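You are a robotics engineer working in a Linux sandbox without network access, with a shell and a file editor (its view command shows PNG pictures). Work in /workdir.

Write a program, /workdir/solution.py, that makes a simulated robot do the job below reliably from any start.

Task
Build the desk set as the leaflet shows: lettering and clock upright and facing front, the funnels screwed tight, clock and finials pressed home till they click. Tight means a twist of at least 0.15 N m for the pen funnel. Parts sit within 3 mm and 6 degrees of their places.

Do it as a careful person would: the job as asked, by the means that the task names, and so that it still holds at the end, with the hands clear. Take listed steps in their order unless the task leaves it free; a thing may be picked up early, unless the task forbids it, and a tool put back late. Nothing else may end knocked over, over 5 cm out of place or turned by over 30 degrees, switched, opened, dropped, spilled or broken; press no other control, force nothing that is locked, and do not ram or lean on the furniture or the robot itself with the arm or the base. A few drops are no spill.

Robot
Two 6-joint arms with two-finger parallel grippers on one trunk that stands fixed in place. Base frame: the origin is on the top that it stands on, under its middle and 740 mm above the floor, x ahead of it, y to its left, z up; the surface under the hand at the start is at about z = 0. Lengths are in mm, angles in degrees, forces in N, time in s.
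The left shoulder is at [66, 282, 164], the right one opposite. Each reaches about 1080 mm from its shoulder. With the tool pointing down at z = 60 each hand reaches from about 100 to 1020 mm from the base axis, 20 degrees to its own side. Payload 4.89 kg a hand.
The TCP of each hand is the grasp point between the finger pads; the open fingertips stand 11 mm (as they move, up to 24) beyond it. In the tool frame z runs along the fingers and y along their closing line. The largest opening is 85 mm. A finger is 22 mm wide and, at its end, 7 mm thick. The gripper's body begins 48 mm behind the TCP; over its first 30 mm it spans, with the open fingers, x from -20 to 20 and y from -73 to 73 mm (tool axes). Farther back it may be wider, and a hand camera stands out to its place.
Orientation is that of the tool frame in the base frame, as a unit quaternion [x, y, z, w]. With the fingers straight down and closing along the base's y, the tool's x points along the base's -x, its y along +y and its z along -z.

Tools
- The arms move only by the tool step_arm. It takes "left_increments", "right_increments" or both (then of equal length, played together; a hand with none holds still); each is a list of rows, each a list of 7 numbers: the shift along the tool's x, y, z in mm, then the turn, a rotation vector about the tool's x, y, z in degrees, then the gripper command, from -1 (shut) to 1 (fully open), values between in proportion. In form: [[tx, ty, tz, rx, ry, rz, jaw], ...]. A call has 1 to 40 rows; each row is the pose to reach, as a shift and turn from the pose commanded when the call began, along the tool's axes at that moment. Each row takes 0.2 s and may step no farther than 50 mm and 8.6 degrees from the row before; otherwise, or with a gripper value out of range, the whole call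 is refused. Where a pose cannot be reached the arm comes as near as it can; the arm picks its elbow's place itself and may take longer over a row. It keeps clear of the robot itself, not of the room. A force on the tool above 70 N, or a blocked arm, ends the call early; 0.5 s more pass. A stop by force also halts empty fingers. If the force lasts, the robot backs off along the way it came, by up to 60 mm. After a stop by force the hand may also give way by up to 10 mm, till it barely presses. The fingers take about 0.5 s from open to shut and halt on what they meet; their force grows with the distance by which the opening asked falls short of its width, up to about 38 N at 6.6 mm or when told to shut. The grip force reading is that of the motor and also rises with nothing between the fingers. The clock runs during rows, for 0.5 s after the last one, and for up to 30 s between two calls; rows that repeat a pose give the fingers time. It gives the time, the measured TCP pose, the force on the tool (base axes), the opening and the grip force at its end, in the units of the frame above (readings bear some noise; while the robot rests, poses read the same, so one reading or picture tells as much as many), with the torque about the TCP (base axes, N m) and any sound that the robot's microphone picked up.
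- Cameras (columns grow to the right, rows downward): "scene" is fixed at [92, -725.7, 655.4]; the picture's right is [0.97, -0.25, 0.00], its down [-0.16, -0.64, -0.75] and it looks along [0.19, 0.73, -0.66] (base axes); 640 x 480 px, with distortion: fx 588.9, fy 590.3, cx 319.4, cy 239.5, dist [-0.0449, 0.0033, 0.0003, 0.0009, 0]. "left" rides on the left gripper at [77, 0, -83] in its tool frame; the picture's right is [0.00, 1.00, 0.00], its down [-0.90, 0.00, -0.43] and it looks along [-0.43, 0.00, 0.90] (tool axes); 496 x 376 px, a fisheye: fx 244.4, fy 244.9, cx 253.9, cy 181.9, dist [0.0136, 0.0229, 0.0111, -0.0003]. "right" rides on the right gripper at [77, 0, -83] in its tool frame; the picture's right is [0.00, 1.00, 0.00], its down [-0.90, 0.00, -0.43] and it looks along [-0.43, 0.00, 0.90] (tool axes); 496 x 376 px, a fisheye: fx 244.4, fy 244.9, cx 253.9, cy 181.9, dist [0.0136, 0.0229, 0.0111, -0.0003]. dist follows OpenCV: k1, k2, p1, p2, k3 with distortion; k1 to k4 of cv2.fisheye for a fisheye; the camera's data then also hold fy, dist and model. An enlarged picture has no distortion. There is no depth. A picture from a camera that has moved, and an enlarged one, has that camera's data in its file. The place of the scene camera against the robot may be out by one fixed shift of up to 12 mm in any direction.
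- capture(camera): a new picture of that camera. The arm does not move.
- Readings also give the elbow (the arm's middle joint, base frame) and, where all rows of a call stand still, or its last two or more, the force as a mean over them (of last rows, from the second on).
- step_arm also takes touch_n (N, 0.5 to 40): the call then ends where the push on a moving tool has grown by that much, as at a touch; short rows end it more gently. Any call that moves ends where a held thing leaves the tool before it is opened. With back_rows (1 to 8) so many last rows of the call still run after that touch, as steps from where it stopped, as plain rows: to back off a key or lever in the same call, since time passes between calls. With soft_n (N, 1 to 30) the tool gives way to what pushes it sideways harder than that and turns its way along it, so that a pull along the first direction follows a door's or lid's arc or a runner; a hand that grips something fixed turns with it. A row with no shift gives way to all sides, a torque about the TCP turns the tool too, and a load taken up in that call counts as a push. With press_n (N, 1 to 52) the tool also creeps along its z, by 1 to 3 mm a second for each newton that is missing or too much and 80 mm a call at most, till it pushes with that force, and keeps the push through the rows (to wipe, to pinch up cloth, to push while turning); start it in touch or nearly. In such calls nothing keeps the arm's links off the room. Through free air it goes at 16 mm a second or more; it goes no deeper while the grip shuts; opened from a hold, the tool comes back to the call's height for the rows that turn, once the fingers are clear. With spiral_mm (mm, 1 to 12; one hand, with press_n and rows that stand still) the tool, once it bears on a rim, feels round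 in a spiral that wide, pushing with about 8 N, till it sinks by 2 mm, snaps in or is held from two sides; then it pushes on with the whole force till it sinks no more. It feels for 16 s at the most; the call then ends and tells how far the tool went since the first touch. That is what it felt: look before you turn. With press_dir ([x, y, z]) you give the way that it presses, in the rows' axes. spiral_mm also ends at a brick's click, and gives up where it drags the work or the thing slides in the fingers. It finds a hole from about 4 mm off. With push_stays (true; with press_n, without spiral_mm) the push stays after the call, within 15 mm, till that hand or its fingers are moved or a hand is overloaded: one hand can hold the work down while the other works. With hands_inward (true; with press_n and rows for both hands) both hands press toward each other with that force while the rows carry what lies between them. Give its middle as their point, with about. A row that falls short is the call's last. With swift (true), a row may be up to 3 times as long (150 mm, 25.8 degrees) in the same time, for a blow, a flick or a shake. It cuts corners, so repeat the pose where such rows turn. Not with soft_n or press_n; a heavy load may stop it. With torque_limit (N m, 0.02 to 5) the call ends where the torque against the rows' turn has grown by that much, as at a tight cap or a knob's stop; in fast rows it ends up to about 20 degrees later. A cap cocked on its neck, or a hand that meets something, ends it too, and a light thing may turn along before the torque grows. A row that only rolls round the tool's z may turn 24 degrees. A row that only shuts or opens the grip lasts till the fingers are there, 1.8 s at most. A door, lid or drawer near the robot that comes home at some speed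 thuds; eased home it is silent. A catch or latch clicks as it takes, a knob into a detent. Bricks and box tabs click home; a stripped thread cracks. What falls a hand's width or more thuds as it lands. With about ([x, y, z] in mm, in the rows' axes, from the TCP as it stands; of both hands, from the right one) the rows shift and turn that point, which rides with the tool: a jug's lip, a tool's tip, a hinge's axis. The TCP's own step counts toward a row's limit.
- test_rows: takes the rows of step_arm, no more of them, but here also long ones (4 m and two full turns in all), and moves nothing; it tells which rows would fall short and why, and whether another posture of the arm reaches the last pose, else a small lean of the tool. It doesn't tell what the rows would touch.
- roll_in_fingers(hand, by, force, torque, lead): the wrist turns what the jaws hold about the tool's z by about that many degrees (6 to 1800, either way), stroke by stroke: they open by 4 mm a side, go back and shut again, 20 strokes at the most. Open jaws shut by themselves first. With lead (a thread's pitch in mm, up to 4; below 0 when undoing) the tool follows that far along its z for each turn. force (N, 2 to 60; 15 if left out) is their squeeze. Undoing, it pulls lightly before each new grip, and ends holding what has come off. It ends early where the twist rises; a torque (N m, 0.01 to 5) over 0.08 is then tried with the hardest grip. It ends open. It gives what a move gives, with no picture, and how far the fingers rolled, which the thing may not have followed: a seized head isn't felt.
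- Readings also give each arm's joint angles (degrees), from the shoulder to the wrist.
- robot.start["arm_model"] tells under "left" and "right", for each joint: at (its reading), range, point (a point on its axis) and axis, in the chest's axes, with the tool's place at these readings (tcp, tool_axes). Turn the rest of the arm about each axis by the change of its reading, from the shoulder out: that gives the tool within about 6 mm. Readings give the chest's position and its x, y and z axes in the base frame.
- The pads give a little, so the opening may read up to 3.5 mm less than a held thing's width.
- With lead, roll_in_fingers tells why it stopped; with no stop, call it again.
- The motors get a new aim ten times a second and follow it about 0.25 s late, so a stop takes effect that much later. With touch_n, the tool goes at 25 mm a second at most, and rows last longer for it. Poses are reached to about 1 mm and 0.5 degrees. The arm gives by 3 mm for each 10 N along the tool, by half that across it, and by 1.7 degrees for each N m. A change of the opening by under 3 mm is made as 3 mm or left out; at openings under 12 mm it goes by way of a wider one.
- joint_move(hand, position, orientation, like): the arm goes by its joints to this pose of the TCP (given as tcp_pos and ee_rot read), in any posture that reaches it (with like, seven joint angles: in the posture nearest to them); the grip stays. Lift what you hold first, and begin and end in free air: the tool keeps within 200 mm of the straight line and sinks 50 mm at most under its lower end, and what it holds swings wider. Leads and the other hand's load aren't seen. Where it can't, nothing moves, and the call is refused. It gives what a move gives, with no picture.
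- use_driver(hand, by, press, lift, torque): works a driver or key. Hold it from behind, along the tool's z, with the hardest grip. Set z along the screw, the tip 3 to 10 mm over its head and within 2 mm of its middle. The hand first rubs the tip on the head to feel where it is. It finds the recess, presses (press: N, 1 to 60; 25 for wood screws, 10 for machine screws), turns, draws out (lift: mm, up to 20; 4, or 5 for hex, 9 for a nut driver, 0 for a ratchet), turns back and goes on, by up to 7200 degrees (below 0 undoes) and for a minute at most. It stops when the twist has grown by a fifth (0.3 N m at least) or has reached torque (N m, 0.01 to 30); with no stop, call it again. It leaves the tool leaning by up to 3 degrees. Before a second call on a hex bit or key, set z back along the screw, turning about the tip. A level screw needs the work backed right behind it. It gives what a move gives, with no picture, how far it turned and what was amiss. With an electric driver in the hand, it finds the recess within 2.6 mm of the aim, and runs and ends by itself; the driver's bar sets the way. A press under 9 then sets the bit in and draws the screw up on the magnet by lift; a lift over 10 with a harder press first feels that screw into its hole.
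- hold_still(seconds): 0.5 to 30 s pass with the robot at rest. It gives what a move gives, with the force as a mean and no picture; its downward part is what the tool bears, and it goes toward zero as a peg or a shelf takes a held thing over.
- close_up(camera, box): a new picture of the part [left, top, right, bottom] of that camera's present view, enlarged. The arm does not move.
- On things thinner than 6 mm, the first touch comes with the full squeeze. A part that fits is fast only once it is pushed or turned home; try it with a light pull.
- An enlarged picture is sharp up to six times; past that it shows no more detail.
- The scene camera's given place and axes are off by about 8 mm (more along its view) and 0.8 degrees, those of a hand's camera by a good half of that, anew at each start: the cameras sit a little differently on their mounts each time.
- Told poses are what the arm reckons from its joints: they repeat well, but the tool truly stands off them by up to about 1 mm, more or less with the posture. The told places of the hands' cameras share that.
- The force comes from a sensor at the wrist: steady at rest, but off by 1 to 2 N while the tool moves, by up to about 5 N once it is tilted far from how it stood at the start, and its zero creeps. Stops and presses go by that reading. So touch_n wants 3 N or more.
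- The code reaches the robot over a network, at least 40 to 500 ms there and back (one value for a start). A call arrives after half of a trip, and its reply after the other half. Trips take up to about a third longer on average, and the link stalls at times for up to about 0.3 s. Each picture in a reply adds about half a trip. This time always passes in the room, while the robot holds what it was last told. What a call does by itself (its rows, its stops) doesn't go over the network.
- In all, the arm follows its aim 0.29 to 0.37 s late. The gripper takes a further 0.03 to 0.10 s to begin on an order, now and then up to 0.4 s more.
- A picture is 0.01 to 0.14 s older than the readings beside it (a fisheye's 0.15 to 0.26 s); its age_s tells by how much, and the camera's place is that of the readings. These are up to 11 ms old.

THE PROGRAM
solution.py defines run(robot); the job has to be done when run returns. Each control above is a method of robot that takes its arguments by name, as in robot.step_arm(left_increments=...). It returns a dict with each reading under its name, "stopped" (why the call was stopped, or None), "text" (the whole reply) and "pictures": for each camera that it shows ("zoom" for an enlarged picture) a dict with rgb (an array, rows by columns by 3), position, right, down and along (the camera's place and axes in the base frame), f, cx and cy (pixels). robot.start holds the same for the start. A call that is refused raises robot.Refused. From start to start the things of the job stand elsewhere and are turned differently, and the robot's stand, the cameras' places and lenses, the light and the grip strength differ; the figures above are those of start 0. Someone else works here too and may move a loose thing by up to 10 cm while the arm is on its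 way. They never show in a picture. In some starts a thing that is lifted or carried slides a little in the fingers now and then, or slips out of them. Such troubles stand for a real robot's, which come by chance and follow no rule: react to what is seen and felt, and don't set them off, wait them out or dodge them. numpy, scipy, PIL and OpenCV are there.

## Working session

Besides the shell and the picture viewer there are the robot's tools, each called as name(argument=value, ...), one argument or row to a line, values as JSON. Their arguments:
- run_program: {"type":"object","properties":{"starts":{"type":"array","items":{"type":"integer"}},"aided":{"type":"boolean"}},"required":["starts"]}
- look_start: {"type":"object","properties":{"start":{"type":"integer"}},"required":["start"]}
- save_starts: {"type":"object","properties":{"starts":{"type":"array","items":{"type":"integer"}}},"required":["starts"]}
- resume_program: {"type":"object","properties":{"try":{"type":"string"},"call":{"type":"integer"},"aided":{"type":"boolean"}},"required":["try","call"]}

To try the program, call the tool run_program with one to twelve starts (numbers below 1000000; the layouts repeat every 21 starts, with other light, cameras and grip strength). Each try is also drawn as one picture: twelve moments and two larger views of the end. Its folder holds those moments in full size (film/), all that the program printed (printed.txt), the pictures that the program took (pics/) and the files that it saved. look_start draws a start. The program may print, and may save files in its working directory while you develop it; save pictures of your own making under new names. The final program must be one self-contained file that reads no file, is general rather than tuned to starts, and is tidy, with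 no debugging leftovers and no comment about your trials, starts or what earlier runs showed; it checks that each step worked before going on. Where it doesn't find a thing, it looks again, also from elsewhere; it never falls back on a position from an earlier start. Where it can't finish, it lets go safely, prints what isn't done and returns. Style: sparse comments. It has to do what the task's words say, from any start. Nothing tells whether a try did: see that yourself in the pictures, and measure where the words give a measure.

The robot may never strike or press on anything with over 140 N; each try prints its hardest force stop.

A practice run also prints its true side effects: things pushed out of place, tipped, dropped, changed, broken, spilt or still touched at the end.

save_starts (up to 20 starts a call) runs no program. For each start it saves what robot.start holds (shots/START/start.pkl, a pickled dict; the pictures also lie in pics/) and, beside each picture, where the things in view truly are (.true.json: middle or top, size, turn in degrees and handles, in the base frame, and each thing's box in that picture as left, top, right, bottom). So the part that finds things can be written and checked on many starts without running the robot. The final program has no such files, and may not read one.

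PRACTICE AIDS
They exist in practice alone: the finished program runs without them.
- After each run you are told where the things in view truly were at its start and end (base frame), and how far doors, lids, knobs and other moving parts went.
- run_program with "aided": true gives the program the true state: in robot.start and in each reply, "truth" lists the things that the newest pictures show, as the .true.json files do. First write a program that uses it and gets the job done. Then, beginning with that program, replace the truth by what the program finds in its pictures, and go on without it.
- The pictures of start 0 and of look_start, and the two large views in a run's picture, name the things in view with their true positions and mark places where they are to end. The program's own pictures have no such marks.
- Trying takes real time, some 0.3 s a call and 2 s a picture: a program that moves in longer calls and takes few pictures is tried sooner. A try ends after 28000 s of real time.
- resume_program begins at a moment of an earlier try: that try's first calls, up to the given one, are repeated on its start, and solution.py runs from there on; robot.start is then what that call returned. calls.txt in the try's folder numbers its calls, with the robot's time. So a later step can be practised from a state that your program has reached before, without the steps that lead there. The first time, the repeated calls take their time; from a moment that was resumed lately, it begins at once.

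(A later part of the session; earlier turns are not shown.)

run_program(
  starts=[93,94,95,96,97,98,99,100,101,102,103,112],
)

```text
start 93: the program ran to its end; ended at 1402 s after 616 calls; force stops 0; side effects: none; picture: runs/060_start93/film.png
truly, at the start (base frame, mm): marble base middle [293.0, 10.0, 20.0], turned -86.0 degrees; brass rosette middle [406.0, -114.0, 5.0], turned -29.0 degrees; desk pen middle [340.0, 287.0, 81.0], turned -76.0 degrees; slotted pillar middle [194.0, 252.0, 51.0], turned -76.0 degrees; brass rosette middle [128.0, -51.0, 5.0], turned 174.0 degrees; desk pen middle [355.0, 235.0, 81.0], turned -76.0 degrees; slotted pillar middle [208.0, 198.0, 51.0], turned -166.0 degrees; engraved sign middle [274.0, 243.0, 41.0], turned -76.0 degrees; clock case middle [154.0, 40.0, 11.0], turned 15.0 degrees; pen funnel middle [346.0, -196.0, 42.0], turned -103.0 degrees; ball finial middle [210.0, -164.0, 25.0], turned -103.0 degrees; pen funnel middle [318.0, -260.0, 23.0], turned -59.0 degrees; ball finial middle [197.0, -219.0, 25.0], turned -103.0 degrees; clock insert middle [420.0, -29.0, 9.0], turned 105.0 degrees; desk set leaflet middle [595.0, 43.0, 133.0], turned -83.0 degrees; pen barrel middle [399.0, -419.0, 49.0], turned -90.0 degrees
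truly, at the end (base frame, mm): marble base middle [292.0, 10.0, 20.0], turned -86.0 degrees; brass rosette middle [305.0, 99.0, 27.0], turned -2.0 degrees; desk pen middle [316.0, -78.0, 122.0], turned -117.0 degrees; slotted pillar middle [262.0, -38.0, 39.0], turned 94.0 degrees; brass rosette middle [316.0, -76.0, 27.0], turned 140.0 degrees; desk pen middle [303.0, 97.0, 122.0], turned -115.0 degrees; slotted pillar middle [255.0, 54.0, 39.0], turned -86.0 degrees; engraved sign middle [259.0, 8.0, 43.0], turned -86.0 degrees; clock case middle [318.0, 11.0, 56.0], turned -86.0 degrees; pen funnel middle [304.0, 99.0, 61.0], turned -81.0 degrees; ball finial middle [262.0, -38.0, 75.0], turned -93.0 degrees; pen funnel middle [316.0, -77.0, 61.0], turned 144.0 degrees; ball finial middle [255.0, 54.0, 75.0], turned -97.0 degrees; clock insert middle [307.0, 11.0, 72.0], turned -86.0 degrees; pen barrel middle [279.0, -419.0, 49.0], turned -90.0 degrees; pen barrel middle [239.0, -419.0, 49.0], turned -90.0 degrees
 156 Trying again: the clock case did not come with the fingers.
 194 Trying again: the clock case slid in the fingers.
 222 Trying again: the clock case does not go in.
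 240 Trying again: the clock case does not go in.
 677 Trying again: the finial did not come with the fingers.
 837 Trying again: the rosette slipped.
1402 The desk set is built.

start 94: the program ran to its end; ended at 1243 s after 501 calls; force stops 0; side effects: none; picture: runs/060_start94/film.png
truly, at the start (base frame, mm): marble base middle [217.0, -59.0, 20.0], turned -98.0 degrees; brass rosette middle [328.0, -125.0, 5.0], turned 180.0 degrees; desk pen middle [403.0, 231.0, 81.0], turned -74.0 degrees; slotted pillar middle [258.0, 193.0, 51.0], turned -74.0 degrees; brass rosette middle [478.0, -356.0, 5.0], turned 166.0 degrees; desk pen middle [419.0, 179.0, 81.0], turned -74.0 degrees; slotted pillar middle [273.0, 139.0, 51.0], turned -164.0 degrees; engraved sign middle [338.0, 186.0, 41.0], turned -74.0 degrees; clock case middle [411.0, -191.0, 11.0], turned 80.0 degrees; pen funnel middle [362.0, -288.0, 42.0], turned -77.0 degrees; ball finial middle [205.0, -312.0, 20.0], turned 145.0 degrees; pen funnel middle [375.0, -342.0, 42.0], turned -77.0 degrees; ball finial middle [239.0, -375.0, 25.0], turned -77.0 degrees; clock insert middle [370.0, 16.0, 9.0], turned 96.0 degrees; desk set leaflet middle [616.0, -30.0, 133.0], turned -87.0 degrees; pen barrel middle [399.0, -519.0, 49.0], turned -90.0 degrees
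truly, at the end (base frame, mm): marble base middle [215.0, -58.0, 20.0], turned -98.0 degrees; brass rosette middle [245.0, 27.0, 27.0], turned -163.0 degrees; desk pen middle [222.0, -149.0, 122.0], turned -128.0 degrees; slotted pillar middle [175.0, -100.0, 39.0], turned 82.0 degrees; brass rosette middle [221.0, -148.0, 27.0], turned 161.0 degrees; desk pen middle [245.0, 26.0, 122.0], turned -113.0 degrees; slotted pillar middle [188.0, -8.0, 39.0], turned -98.0 degrees; engraved sign middle [182.0, -54.0, 43.0], turned -98.0 degrees; clock case middle [241.0, -63.0, 56.0], turned -98.0 degrees; pen funnel middle [245.0, 26.0, 61.0], turned -48.0 degrees; ball finial middle [175.0, -100.0, 75.0], turned -14.0 degrees; pen funnel middle [221.0, -148.0, 61.0], turned -101.0 degrees; ball finial middle [188.0, -8.0, 75.0], turned -65.0 degrees; clock insert middle [230.0, -61.0, 72.0], turned -98.0 degrees; pen barrel middle [279.0, -519.0, 49.0], turned -90.0 degrees; pen barrel middle [319.0, -519.0, 49.0], turned -90.0 degrees
1151 Trying again: the pen slid in the fingers.
1242 The desk set is built.

start 95: the program ran to its end; ended at 1195 s after 526 calls; force stops 0; side effects: none; picture: runs/060_start95/film.png
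truly, at the start (base frame, mm): marble base middle [179.0, -93.0, 20.0], turned -92.0 degrees; brass rosette middle [350.0, -393.0, 5.0], turned 143.0 degrees; desk pen middle [325.0, 189.0, 81.0], turned -92.0 degrees; slotted pillar middle [175.0, 196.0, 51.0], turned -92.0 degrees; brass rosette middle [413.0, -82.0, 5.0], turned 108.0 degrees; desk pen middle [325.0, 135.0, 81.0], turned -92.0 degrees; slotted pillar middle [173.0, 140.0, 51.0], turned 178.0 degrees; engraved sign middle [249.0, 166.0, 41.0], turned -92.0 degrees; clock case middle [315.0, -101.0, 11.0], turned -27.0 degrees; pen funnel middle [447.0, -248.0, 23.0], turned -80.0 degrees; ball finial middle [294.0, -259.0, 25.0], turned -91.0 degrees; pen funnel middle [433.0, -318.0, 42.0], turned -91.0 degrees; ball finial middle [293.0, -315.0, 25.0], turned -91.0 degrees; clock insert middle [398.0, 17.0, 9.0], turned 108.0 degrees; desk set leaflet middle [561.0, 55.0, 133.0], turned -91.0 degrees; pen refill middle [400.0, -572.0, 55.0], turned -90.0 degrees
truly, at the end (base frame, mm): marble base middle [179.0, -93.0, 20.0], turned -92.0 degrees; brass rosette middle [195.0, -182.0, 27.0], turned -157.0 degrees; desk pen middle [194.0, -180.0, 122.0], turned -137.0 degrees; slotted pillar middle [144.0, -138.0, 39.0], turned 88.0 degrees; brass rosette middle [201.0, -6.0, 27.0], turned 129.0 degrees; desk pen middle [202.0, -7.0, 122.0], turned -123.0 degrees; slotted pillar middle [147.0, -46.0, 39.0], turned -92.0 degrees; engraved sign middle [146.0, -92.0, 43.0], turned -92.0 degrees; clock case middle [206.0, -94.0, 56.0], turned -92.0 degrees; pen funnel middle [194.0, -182.0, 61.0], turned 54.0 degrees; ball finial middle [147.0, -46.0, 75.0], turned -99.0 degrees; pen funnel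 middle [201.0, -6.0, 61.0], turned -72.0 degrees; ball finial middle [144.0, -138.0, 75.0], turned -99.0 degrees; clock insert middle [194.0, -94.0, 72.0], turned -92.0 degrees; pen barrel middle [279.0, -519.0, 49.0], turned -90.0 degrees; pen barrel middle [319.0, -519.0, 49.0], turned -90.0 degrees
 661 Trying again: the rosette is not where it was.
1195 The desk set is built.

start 96: the program ran to its end; ended at 1657 s after 586 calls; force stops 0; side effects: none; picture: runs/060_start96/film.png
truly, at the start (base frame, mm): marble base middle [290.0, -61.0, 20.0], turned 95.0 degrees; brass rosette middle [132.0, -289.0, 5.0], turned 156.0 degrees; desk pen middle [251.0, 184.0, 81.0], turned -107.0 degrees; slotted pillar middle [108.0, 231.0, 51.0], turned -107.0 degrees; brass rosette middle [257.0, -237.0, 17.0], turned 10.0 degrees; desk pen middle [237.0, 132.0, 81.0], turned -107.0 degrees; slotted pillar middle [92.0, 177.0, 51.0], turned 163.0 degrees; engraved sign middle [171.0, 182.0, 41.0], turned -107.0 degrees; clock case middle [87.0, -158.0, 11.0], turned -85.0 degrees; pen funnel middle [335.0, -236.0, 23.0], turned -50.0 degrees; ball finial middle [194.0, -257.0, 25.0], turned -90.0 degrees; pen funnel middle [334.0, -313.0, 42.0], turned -90.0 degrees; ball finial middle [185.0, -296.0, 19.0], turned -23.0 degrees; clock insert middle [370.0, -395.0, 9.0], turned 66.0 degrees; desk set leaflet middle [531.0, 44.0, 133.0], turned -82.0 degrees; pen barrel middle [349.0, -519.0, 49.0], turned -90.0 degrees
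truly, at the end (base frame, mm): marble base middle [289.0, -61.0, 20.0], turned 95.0 degrees; brass rosette middle [264.0, 24.0, 27.0], turned -83.0 degrees; desk pen middle [265.0, 23.0, 122.0], turned -130.0 degrees; slotted pillar middle [319.0, -13.0, 39.0], turned -85.0 degrees; brass rosette middle [279.0, -151.0, 27.0], turned 17.0 degrees; desk pen middle [280.0, -148.0, 122.0], turned -132.0 degrees; slotted pillar middle [327.0, -104.0, 39.0], turned 95.0 degrees; engraved sign middle [323.0, -59.0, 43.0], turned 95.0 degrees; clock case middle [263.0, -63.0, 56.0], turned 95.0 degrees; pen funnel middle [264.0, 25.0, 61.0], turned -157.0 degrees; ball finial middle [327.0, -104.0, 75.0], turned -76.0 degrees; pen funnel middle [279.0, -151.0, 61.0], turned -109.0 degrees; ball finial middle [319.0, -13.0, 75.0], turned -137.0 degrees; clock insert middle [275.0, -62.0, 72.0], turned 95.0 degrees; pen barrel middle [269.0, -519.0, 49.0], turned -90.0 degrees; pen barrel middle [309.0, -519.0, 49.0], turned -90.0 degrees
 781 Trying again: the finial has moved.
1656 The desk set is built.

start 97: the program ran to its end; ended at 2117 s after 831 calls; force stops 0; side effects: none; picture: runs/060_start97/film.png
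truly, at the start (base frame, mm): marble base middle [260.0, -30.0, 20.0], turned -83.0 degrees; brass rosette middle [255.0, -340.0, 5.0], turned 123.0 degrees; desk pen middle [399.0, 255.0, 81.0], turned -82.0 degrees; slotted pillar middle [250.0, 236.0, 51.0], turned -82.0 degrees; brass rosette middle [358.0, -353.0, 5.0], turned -122.0 degrees; desk pen middle [408.0, 202.0, 81.0], turned -82.0 degrees; slotted pillar middle [258.0, 180.0, 51.0], turned -172.0 degrees; engraved sign middle [328.0, 219.0, 41.0], turned -82.0 degrees; clock case middle [403.0, 30.0, 11.0], turned -21.0 degrees; pen funnel middle [418.0, -213.0, 19.0], turned -46.0 degrees; ball finial middle [234.0, -205.0, 25.0], turned -90.0 degrees; pen funnel middle [390.0, -256.0, 23.0], turned 155.0 degrees; ball finial middle [247.0, -241.0, 19.0], turned -111.0 degrees; clock insert middle [81.0, 121.0, 9.0], turned -32.0 degrees; desk set leaflet middle [625.0, -50.0, 133.0], turned -89.0 degrees; pen barrel middle [399.0, -469.0, 49.0], turned -90.0 degrees
truly, at the end (base frame, mm): marble base middle [260.0, -31.0, 20.0], turned -83.0 degrees; brass rosette middle [267.0, 59.0, 27.0], turned 156.0 degrees; desk pen middle [287.0, -118.0, 122.0], turned -128.0 degrees; slotted pillar middle [231.0, -80.0, 39.0], turned 96.0 degrees; brass rosette middle [288.0, -116.0, 27.0], turned -110.0 degrees; desk pen middle [269.0, 58.0, 122.0], turned -113.0 degrees; slotted pillar middle [221.0, 11.0, 39.0], turned -83.0 degrees; engraved sign middle [226.0, -34.0, 43.0], turned -83.0 degrees; clock case middle [286.0, -28.0, 56.0], turned -84.0 degrees; pen funnel middle [267.0, 59.0, 61.0], turned 85.0 degrees; ball finial middle [221.0, 11.0, 75.0], turned -74.0 degrees; pen funnel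 middle [288.0, -116.0, 61.0], turned -9.0 degrees; ball finial middle [231.0, -80.0, 75.0], turned 120.0 degrees; clock insert middle [274.0, -29.0, 72.0], turned -84.0 degrees; pen barrel middle [279.0, -469.0, 49.0], turned -90.0 degrees; pen barrel middle [319.0, -469.0, 49.0], turned -90.0 degrees
 649 Trying again: the finial slipped.
1044 Trying again: a finger met something at the funnel.
1078 Trying again: a finger met something at the funnel.
1112 Trying again: a finger met something at the funnel.
1261 Trying again: the funnel slipped.
1699 Trying again: the funnel slid in the fingers.
2117 The desk set is built.

start 98: the program ran to its end; ended at 1658 s after 667 calls; force stops 0; side effects: none; picture: runs/060_start98/film.png
truly, at the start (base frame, mm): marble base middle [158.0, -128.0, 20.0], turned -81.0 degrees; brass rosette middle [331.0, -313.0, 14.0], turned -39.0 degrees; desk pen middle [321.0, 144.0, 81.0], turned -79.0 degrees; slotted pillar middle [173.0, 117.0, 51.0], turned -79.0 degrees; brass rosette middle [156.0, -301.0, 5.0], turned 77.0 degrees; desk pen middle [333.0, 91.0, 81.0], turned -79.0 degrees; slotted pillar middle [184.0, 62.0, 51.0], turned -169.0 degrees; engraved sign middle [253.0, 104.0, 41.0], turned -79.0 degrees; clock case middle [320.0, -221.0, 11.0], turned 68.0 degrees; pen funnel middle [419.0, -349.0, 23.0], turned -113.0 degrees; ball finial middle [283.0, -350.0, 25.0], turned -83.0 degrees; pen funnel middle [428.0, -389.0, 42.0], turned -83.0 degrees; ball finial middle [297.0, -387.0, 19.0], turned -110.0 degrees; clock insert middle [358.0, -76.0, 9.0], turned -35.0 degrees; desk set leaflet middle [614.0, -51.0, 133.0], turned -92.0 degrees; pen refill middle [400.0, -622.0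, 55.0], turned -90.0 degrees
truly, at the end (base frame, mm): marble base middle [158.0, -128.0, 20.0], turned -81.0 degrees; brass rosette middle [190.0, -213.0, 27.0], turned -50.0 degrees; desk pen middle [188.0, -211.0, 122.0], turned -115.0 degrees; slotted pillar middle [132.0, -179.0, 39.0], turned 98.0 degrees; desk pen middle [163.0, -39.0, 122.0], turned -110.0 degrees; engraved sign middle [125.0, -133.0, 43.0], turned -81.0 degrees; clock case middle [184.0, -124.0, 56.0], turned -82.0 degrees; pen funnel middle [189.0, -212.0, 61.0], turned -65.0 degrees; ball finial middle [118.0, -88.0, 75.0], turned -92.0 degrees; pen funnel middle [162.0, -38.0, 61.0], turned -24.0 degrees; ball finial middle [132.0, -179.0, 75.0], turned -164.0 degrees; clock insert middle [172.0, -126.0, 72.0], turned -82.0 degrees
 270 Trying again: the clock is not where it was.
 940 Trying again: the rosette slipped.
1630 Trying again: the right hand was stopped on its way: right hand out of reach, approached as far as the arm can.
1635 Trying again: the right hand was stopped on its way: right hand out of reach, approached as far as the arm can.
1639 Trying again: the right hand was stopped on its way: right hand out of reach, approached as far as the arm can.
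1643 Trying again: the right hand was stopped on its way: right hand out of reach, approached as far as the arm can.
1649 Trying again: the right hand was stopped on its way: right hand out of reach, approached as far as the arm can.
1653 Trying again: the right hand was stopped on its way: right hand out of reach, approached as far as the arm can.
1658 Trying again: the right hand was stopped on its way: right hand out of reach, approached as far as the arm can.
1658 Not done: the last check.

start 99: the program ran to its end; ended at 1300 s after 548 calls; force stops 0; side effects: none; picture: runs/060_start99/film.png
truly, at the start (base frame, mm): marble base middle [160.0, 33.0, 20.0], turned 112.0 degrees; brass rosette middle [356.0, -277.0, 5.0], turned 33.0 degrees; desk pen middle [345.0, 263.0, 81.0], turned -105.0 degrees; slotted pillar middle [188.0, 266.0, 51.0], turned -90.0 degrees; desk pen middle [340.0, 209.0, 81.0], turned -90.0 degrees; slotted pillar middle [188.0, 210.0, 51.0], turned 180.0 degrees; engraved sign middle [263.0, 237.0, 41.0], turned -90.0 degrees; clock case middle [348.0, 9.0, 11.0], turned -91.0 degrees; pen funnel middle [340.0, -152.0, 42.0], turned -90.0 degrees; ball finial middle [200.0, -151.0, 25.0], turned -90.0 degrees; pen funnel middle [359.0, -191.0, 23.0], turned 148.0 degrees; ball finial middle [200.0, -207.0, 25.0], turned -90.0 degrees; clock insert middle [256.0, 357.0, 9.0], turned 22.0 degrees; desk set leaflet middle [562.0, 117.0, 133.0], turned -95.0 degrees; pen barrel middle [349.0, -419.0, 49.0], turned -90.0 degrees; pen refill middle [349.0, -472.0, 55.0], turned -90.0 degrees
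truly, at the end (base frame, mm): marble base middle [159.0, 32.0, 20.0], turned 113.0 degrees; brass rosette middle [177.0, -56.0, 27.0], turned 35.0 degrees; desk pen middle [109.0, 106.0, 122.0], turned -158.0 degrees; slotted pillar middle [173.0, 87.0, 39.0], turned -67.0 degrees; brass rosette middle [110.0, 106.0, 27.0], turned 84.0 degrees; desk pen middle [178.0, -57.0, 122.0], turned -127.0 degrees; slotted pillar middle [209.0, 2.0, 39.0], turned 113.0 degrees; engraved sign middle [191.0, 44.0, 43.0], turned 113.0 degrees; clock case middle [135.0, 22.0, 56.0], turned 112.0 degrees; pen funnel middle [177.0, -56.0, 61.0], turned -98.0 degrees; ball finial middle [209.0, 2.0, 75.0], turned -61.0 degrees; pen funnel middle [109.0, 106.0, 61.0], turned 127.0 degrees; ball finial middle [173.0, 87.0, 75.0], turned -75.0 degrees; clock insert middle [146.0, 27.0, 72.0], turned 112.0 degrees; pen barrel middle [269.0, -419.0, 49.0], turned -90.0 degrees; pen barrel middle [309.0, -419.0, 49.0], turned -90.0 degrees
 307 Trying again: the clock slipped.
1284 The sign looks askew, but can no longer be moved.
1300 The desk set is built.

start 100: the program ran to its end; ended at 1984 s after 819 calls; force stops 0; side effects: none; picture: runs/060_start100/film.png
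truly, at the start (base frame, mm): marble base middle [147.0, 172.0, 20.0], turned -155.0 degrees; brass rosette middle [380.0, 136.0, 5.0], turned 100.0 degrees; desk pen middle [367.0, 485.0, 81.0], turned -52.0 degrees; slotted pillar middle [247.0, 394.0, 51.0], turned -52.0 degrees; brass rosette middle [190.0, -40.0, 5.0], turned 45.0 degrees; desk pen middle [402.0, 444.0, 81.0], turned -52.0 degrees; slotted pillar middle [282.0, 350.0, 51.0], turned -142.0 degrees; engraved sign middle [324.0, 418.0, 41.0], turned -52.0 degrees; clock case middle [179.0, -167.0, 11.0], turned 44.0 degrees; pen funnel middle [417.0, 3.0, 42.0], turned -94.0 degrees; ball finial middle [277.0, 13.0, 25.0], turned -94.0 degrees; pen funnel middle [424.0, -60.0, 23.0], turned 121.0 degrees; ball finial middle [287.0, -44.0, 19.0], turned 147.0 degrees; clock insert middle [531.0, 470.0, 9.0], turned 164.0 degrees; desk set leaflet middle [615.0, 61.0, 133.0], turned -91.0 degrees; desk set rack middle [324.0, 418.0, 18.0], turned -52.0 degrees
truly, at the end (base frame, mm): marble base middle [145.0, 172.0, 20.0], turned -179.0 degrees; brass rosette middle [233.0, 156.0, 27.0], turned 109.0 degrees; desk pen middle [56.0, 151.0, 122.0], turned -149.0 degrees; slotted pillar middle [98.0, 205.0, 39.0], turned 1.0 degrees; brass rosette middle [58.0, 152.0, 27.0], turned 47.0 degrees; desk pen middle [233.0, 154.0, 122.0], turned -89.0 degrees; slotted pillar middle [190.0, 207.0, 39.0], turned -179.0 degrees; engraved sign middle [144.0, 206.0, 43.0], turned -179.0 degrees; clock case middle [145.0, 146.0, 56.0], turned -178.0 degrees; pen funnel middle [233.0, 156.0, 61.0], turned -98.0 degrees; ball finial middle [190.0, 207.0, 75.0], turned -81.0 degrees; pen funnel middle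 [57.0, 152.0, 61.0], turned -77.0 degrees; ball finial middle [98.0, 205.0, 75.0], turned 80.0 degrees; clock insert middle [145.0, 157.0, 72.0], turned -178.0 degrees; pen refill middle [279.0, -322.0, 55.0], turned -90.0 degrees; pen refill middle [239.0, -322.0, 55.0], turned -90.0 degrees
1229 Trying again: the finial slipped.
1984 The desk set is built.

start 101: the program ran to its end; ended at 1453 s after 550 calls; force stops 0; side effects: none; picture: runs/060_start101/film.png
truly, at the start (base frame, mm): marble base middle [275.0, -120.0, 20.0], turned -90.0 degrees; brass rosette middle [149.0, -41.0, 5.0], turned -52.0 degrees; desk pen middle [402.0, 136.0, 81.0], turned -105.0 degrees; slotted pillar middle [258.0, 176.0, 51.0], turned -105.0 degrees; brass rosette middle [405.0, -99.0, 5.0], turned 163.0 degrees; desk pen middle [390.0, 83.0, 81.0], turned -105.0 degrees; slotted pillar middle [244.0, 122.0, 51.0], turned 165.0 degrees; engraved sign middle [323.0, 130.0, 41.0], turned -105.0 degrees; clock case middle [413.0, -207.0, 11.0], turned -178.0 degrees; pen funnel middle [438.0, -307.0, 42.0], turned -86.0 degrees; ball finial middle [286.0, -315.0, 20.0], turned 40.0 degrees; pen funnel middle [442.0, -363.0, 42.0], turned -86.0 degrees; ball finial middle [292.0, -388.0, 19.0], turned -99.0 degrees; clock insert middle [123.0, 38.0, 9.0], turned 114.0 degrees; desk set leaflet middle [611.0, -98.0, 133.0], turned -86.0 degrees; pen barrel middle [399.0, -569.0, 49.0], turned -90.0 degrees
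truly, at the end (base frame, mm): marble base middle [274.0, -120.0, 20.0], turned -91.0 degrees; brass rosette middle [291.0, -209.0, 27.0], turned -58.0 degrees; desk pen middle [291.0, -210.0, 122.0], turned -136.0 degrees; slotted pillar middle [239.0, -166.0, 39.0], turned 89.0 degrees; brass rosette middle [293.0, -33.0, 27.0], turned 178.0 degrees; desk pen middle [294.0, -34.0, 122.0], turned -121.0 degrees; slotted pillar middle [240.0, -74.0, 39.0], turned -91.0 degrees; engraved sign middle [240.0, -120.0, 43.0], turned -90.0 degrees; clock case middle [300.0, -121.0, 56.0], turned -91.0 degrees; pen funnel middle [293.0, -33.0, 61.0], turned -66.0 degrees; ball finial middle [240.0, -74.0, 75.0], turned 110.0 degrees; pen funnel middle [291.0, -209.0, 61.0], turned -90.0 degrees; ball finial middle [239.0, -166.0, 75.0], turned -38.0 degrees; clock insert middle [288.0, -121.0, 72.0], turned -91.0 degrees; trim board middle [370.0, -340.0, 11.0], turned -86.0 degrees; pen barrel middle [279.0, -569.0, 49.0], turned -90.0 degrees
1453 The desk set is built.

start 102: the program ran to its end; ended at 1144 s after 462 calls; force stops 0; side effects: none; picture: runs/060_start102/film.png
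truly, at the start (base frame, mm): marble base middle [183.0, -174.0, 20.0], turned 9.0 degrees; brass rosette middle [135.0, -290.0, 5.0], turned -134.0 degrees; desk pen middle [431.0, 106.0, 81.0], turned -103.0 degrees; slotted pillar middle [285.0, 141.0, 51.0], turned -103.0 degrees; brass rosette middle [377.0, -470.0, 5.0], turned 142.0 degrees; desk pen middle [421.0, 53.0, 81.0], turned -103.0 degrees; slotted pillar middle [272.0, 87.0, 51.0], turned 167.0 degrees; engraved sign middle [352.0, 97.0, 41.0], turned -103.0 degrees; clock case middle [404.0, -63.0, 11.0], turned -164.0 degrees; pen funnel middle [384.0, -307.0, 42.0], turned -90.0 degrees; ball finial middle [244.0, -307.0, 25.0], turned -90.0 degrees; pen funnel middle [384.0, -363.0, 42.0], turned -90.0 degrees; ball finial middle [244.0, -363.0, 25.0], turned -90.0 degrees; clock insert middle [250.0, -37.0, 9.0], turned 32.0 degrees; pen refill middle [400.0, -622.0, 55.0], turned -90.0 degrees; desk set leaflet middle [594.0, -50.0, 133.0], turned -93.0 degrees
truly, at the end (base frame, mm): marble base middle [183.0, -174.0, 20.0], turned 8.0 degrees; brass rosette middle [92.0, -168.0, 27.0], turned -92.0 degrees; desk pen middle [268.0, -145.0, 122.0], turned -142.0 degrees; slotted pillar middle [233.0, -201.0, 39.0], turned -171.0 degrees; brass rosette middle [268.0, -143.0, 27.0], turned -162.0 degrees; desk pen middle [95.0, -170.0, 122.0], turned -142.0 degrees; slotted pillar middle [142.0, -214.0, 39.0], turned 8.0 degrees; engraved sign middle [187.0, -208.0, 43.0], turned 8.0 degrees; clock case middle [179.0, -148.0, 56.0], turned 7.0 degrees; pen funnel middle [93.0, -169.0, 61.0], turned -150.0 degrees; ball finial middle [142.0, -214.0, 75.0], turned -103.0 degrees; pen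 funnel middle [267.0, -143.0, 61.0], turned -71.0 degrees; ball finial middle [233.0, -201.0, 75.0], turned -81.0 degrees; clock insert middle [181.0, -160.0, 72.0], turned 7.0 degrees; trim board middle [314.0, -335.0, 11.0], turned -90.0 degrees; pen barrel middle [279.0, -569.0, 49.0], turned -90.0 degrees
1144 The desk set is built.

start 103: the program ran to its end; ended at 1957 s after 983 calls; force stops 0; side effects: desk rose on the floor; picture: runs/060_start103/film.png
truly, at the start (base frame, mm): marble base middle [190.0, -119.0, 20.0], turned 9.0 degrees; brass rosette middle [412.0, -445.0, 5.0], turned 137.0 degrees; desk pen middle [316.0, 68.0, 81.0], turned -128.0 degrees; slotted pillar middle [199.0, 162.0, 51.0], turned -128.0 degrees; brass rosette middle [410.0, -367.0, 5.0], turned 9.0 degrees; desk pen middle [284.0, 24.0, 81.0], turned -128.0 degrees; slotted pillar middle [164.0, 118.0, 51.0], turned 142.0 degrees; engraved sign middle [241.0, 94.0, 41.0], turned -128.0 degrees; clock case middle [404.0, -175.0, 11.0], turned -179.0 degrees; pen funnel middle [343.0, -266.0, 42.0], turned -88.0 degrees; ball finial middle [203.0, -271.0, 25.0], turned -88.0 degrees; pen funnel middle [345.0, -322.0, 42.0], turned -88.0 degrees; ball finial middle [199.0, -315.0, 19.0], turned 58.0 degrees; clock insert middle [414.0, -60.0, 9.0], turned 114.0 degrees; desk set leaflet middle [577.0, -147.0, 133.0], turned -92.0 degrees; pen refill middle [400.0, -622.0, 55.0], turned -90.0 degrees
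truly, at the end (base frame, mm): marble base middle [190.0, -119.0, 20.0], turned 9.0 degrees; brass rosette middle [-1294.0, 422.0, -724.0], turned -5.0 degrees; desk pen middle [316.0, 68.0, 81.0], turned -128.0 degrees; slotted pillar middle [241.0, -146.0, 39.0], turned -170.0 degrees; brass rosette middle [100.0, -115.0, 27.0], turned -6.0 degrees; desk pen middle [284.0, 24.0, 81.0], turned -128.0 degrees; slotted pillar middle [150.0, -161.0, 39.0], turned 9.0 degrees; engraved sign middle [196.0, -153.0, 43.0], turned 9.0 degrees; clock case middle [185.0, -94.0, 56.0], turned 9.0 degrees; pen funnel middle [344.0, -265.0, 42.0], turned -88.0 degrees; ball finial middle [150.0, -161.0, 75.0], turned -87.0 degrees; pen funnel middle [346.0, -321.0, 42.0], turned -88.0 degrees; ball finial middle [241.0, -146.0, 75.0], turned 10.0 degrees; clock insert middle [187.0, -105.0, 72.0], turned 9.0 degrees; trim board middle [275.0, -295.0, 11.0], turned -88.0 degrees; pen barrel middle [279.0, -569.0, 49.0], turned -90.0 degrees
 229 Trying again: the clock case does not go in.
 245 Trying again: the clock case slipped.
 998 Trying again: the rosette slipped.
1163 Trying again: no rosette is to be seen.
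1316 Trying again: no rosette is to be seen.
1467 Trying again: no rosette is to be seen.
1618 Trying again: no rosette is to be seen.
1783 Trying again: no rosette is to be seen.
1948 Trying again: no rosette is to be seen.
1957 Not done: rosette, funnel, funnel, pen, pen.

start 112: the program ran to its end; ended at 1298 s after 549 calls; force stops 0; side effects: none; picture: runs/060_start112/film.png
truly, at the start (base frame, mm): marble base middle [227.0, -90.0, 20.0], turned -90.0 degrees; brass rosette middle [115.0, -100.0, 5.0], turned 110.0 degrees; desk pen middle [255.0, 218.0, 81.0], turned -68.0 degrees; slotted pillar middle [115.0, 164.0, 51.0], turned -68.0 degrees; brass rosette middle [153.0, -367.0, 5.0], turned -88.0 degrees; desk pen middle [277.0, 168.0, 81.0], turned -68.0 degrees; slotted pillar middle [136.0, 112.0, 51.0], turned -158.0 degrees; engraved sign middle [195.0, 166.0, 41.0], turned -68.0 degrees; clock case middle [385.0, -118.0, 11.0], turned 26.0 degrees; pen funnel middle [370.0, -282.0, 42.0], turned -87.0 degrees; ball finial middle [231.0, -291.0, 25.0], turned -87.0 degrees; pen funnel middle [374.0, -338.0, 42.0], turned -87.0 degrees; ball finial middle [226.0, -363.0, 19.0], turned -172.0 degrees; clock insert middle [370.0, 26.0, 9.0], turned 120.0 degrees; desk set leaflet middle [560.0, -67.0, 133.0], turned -91.0 degrees; pen barrel middle [349.0, -519.0, 49.0], turned -90.0 degrees
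truly, at the end (base frame, mm): marble base middle [226.0, -90.0, 20.0], turned -89.0 degrees; brass rosette middle [243.0, -3.0, 27.0], turned 123.0 degrees; desk pen middle [242.0, -178.0, 122.0], turned -106.0 degrees; slotted pillar middle [193.0, -137.0, 39.0], turned 90.0 degrees; brass rosette middle [246.0, -179.0, 27.0], turned 116.0 degrees; desk pen middle [243.0, -4.0, 122.0], turned -89.0 degrees; slotted pillar middle [192.0, -45.0, 39.0], turned -89.0 degrees; engraved sign middle [192.0, -91.0, 43.0], turned -89.0 degrees; clock case middle [252.0, -90.0, 56.0], turned -89.0 degrees; pen funnel middle [243.0, -2.0, 61.0], turned -62.0 degrees; ball finial middle [192.0, -45.0, 75.0], turned -70.0 degrees; pen funnel middle [245.0, -178.0, 61.0], turned -120.0 degrees; ball finial middle [193.0, -137.0, 75.0], turned -120.0 degrees; clock insert middle [241.0, -91.0, 72.0], turned -89.0 degrees; pen barrel middle [269.0, -519.0, 49.0], turned -90.0 degrees; pen barrel middle [309.0, -519.0, 49.0], turned -90.0 degrees
 165 Trying again: the clock case slid in the fingers.
 175 Trying again: the clock case slid in the fingers.
 218 Trying again: the clock case does not go in.
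1298 The desk set is built.
```

```bash
cd /workdir; wc -l dev/p*.py; ls runs | tail -30
```

```text
    55 dev/p0_dbg.py
    96 dev/p1_core.py
   234 dev/p2_arm.py
   102 dev/p3_view.py
   272 dev/p4_kinds.py
   254 dev/p4_sight.py
   270 dev/p4_tfind.py
   197 dev/p5_space.py
   320 dev/p6_plan.py
   889 dev/p7_work.py
     5 dev/p8_dbg.py
  2694 total
057_start74
057_start79
058_start72
058_start74
058_start76
058_start79
059_start80
059_start81
059_start82
059_start84
059_start85
059_start86
059_start87
059_start88
059_start89
059_start90
059_start91
059_start92
060_start100
060_start101
060_start102
060_start103
060_start112
060_start93
060_start94
060_start95
060_start96
060_start97
060_start98
060_start99
```

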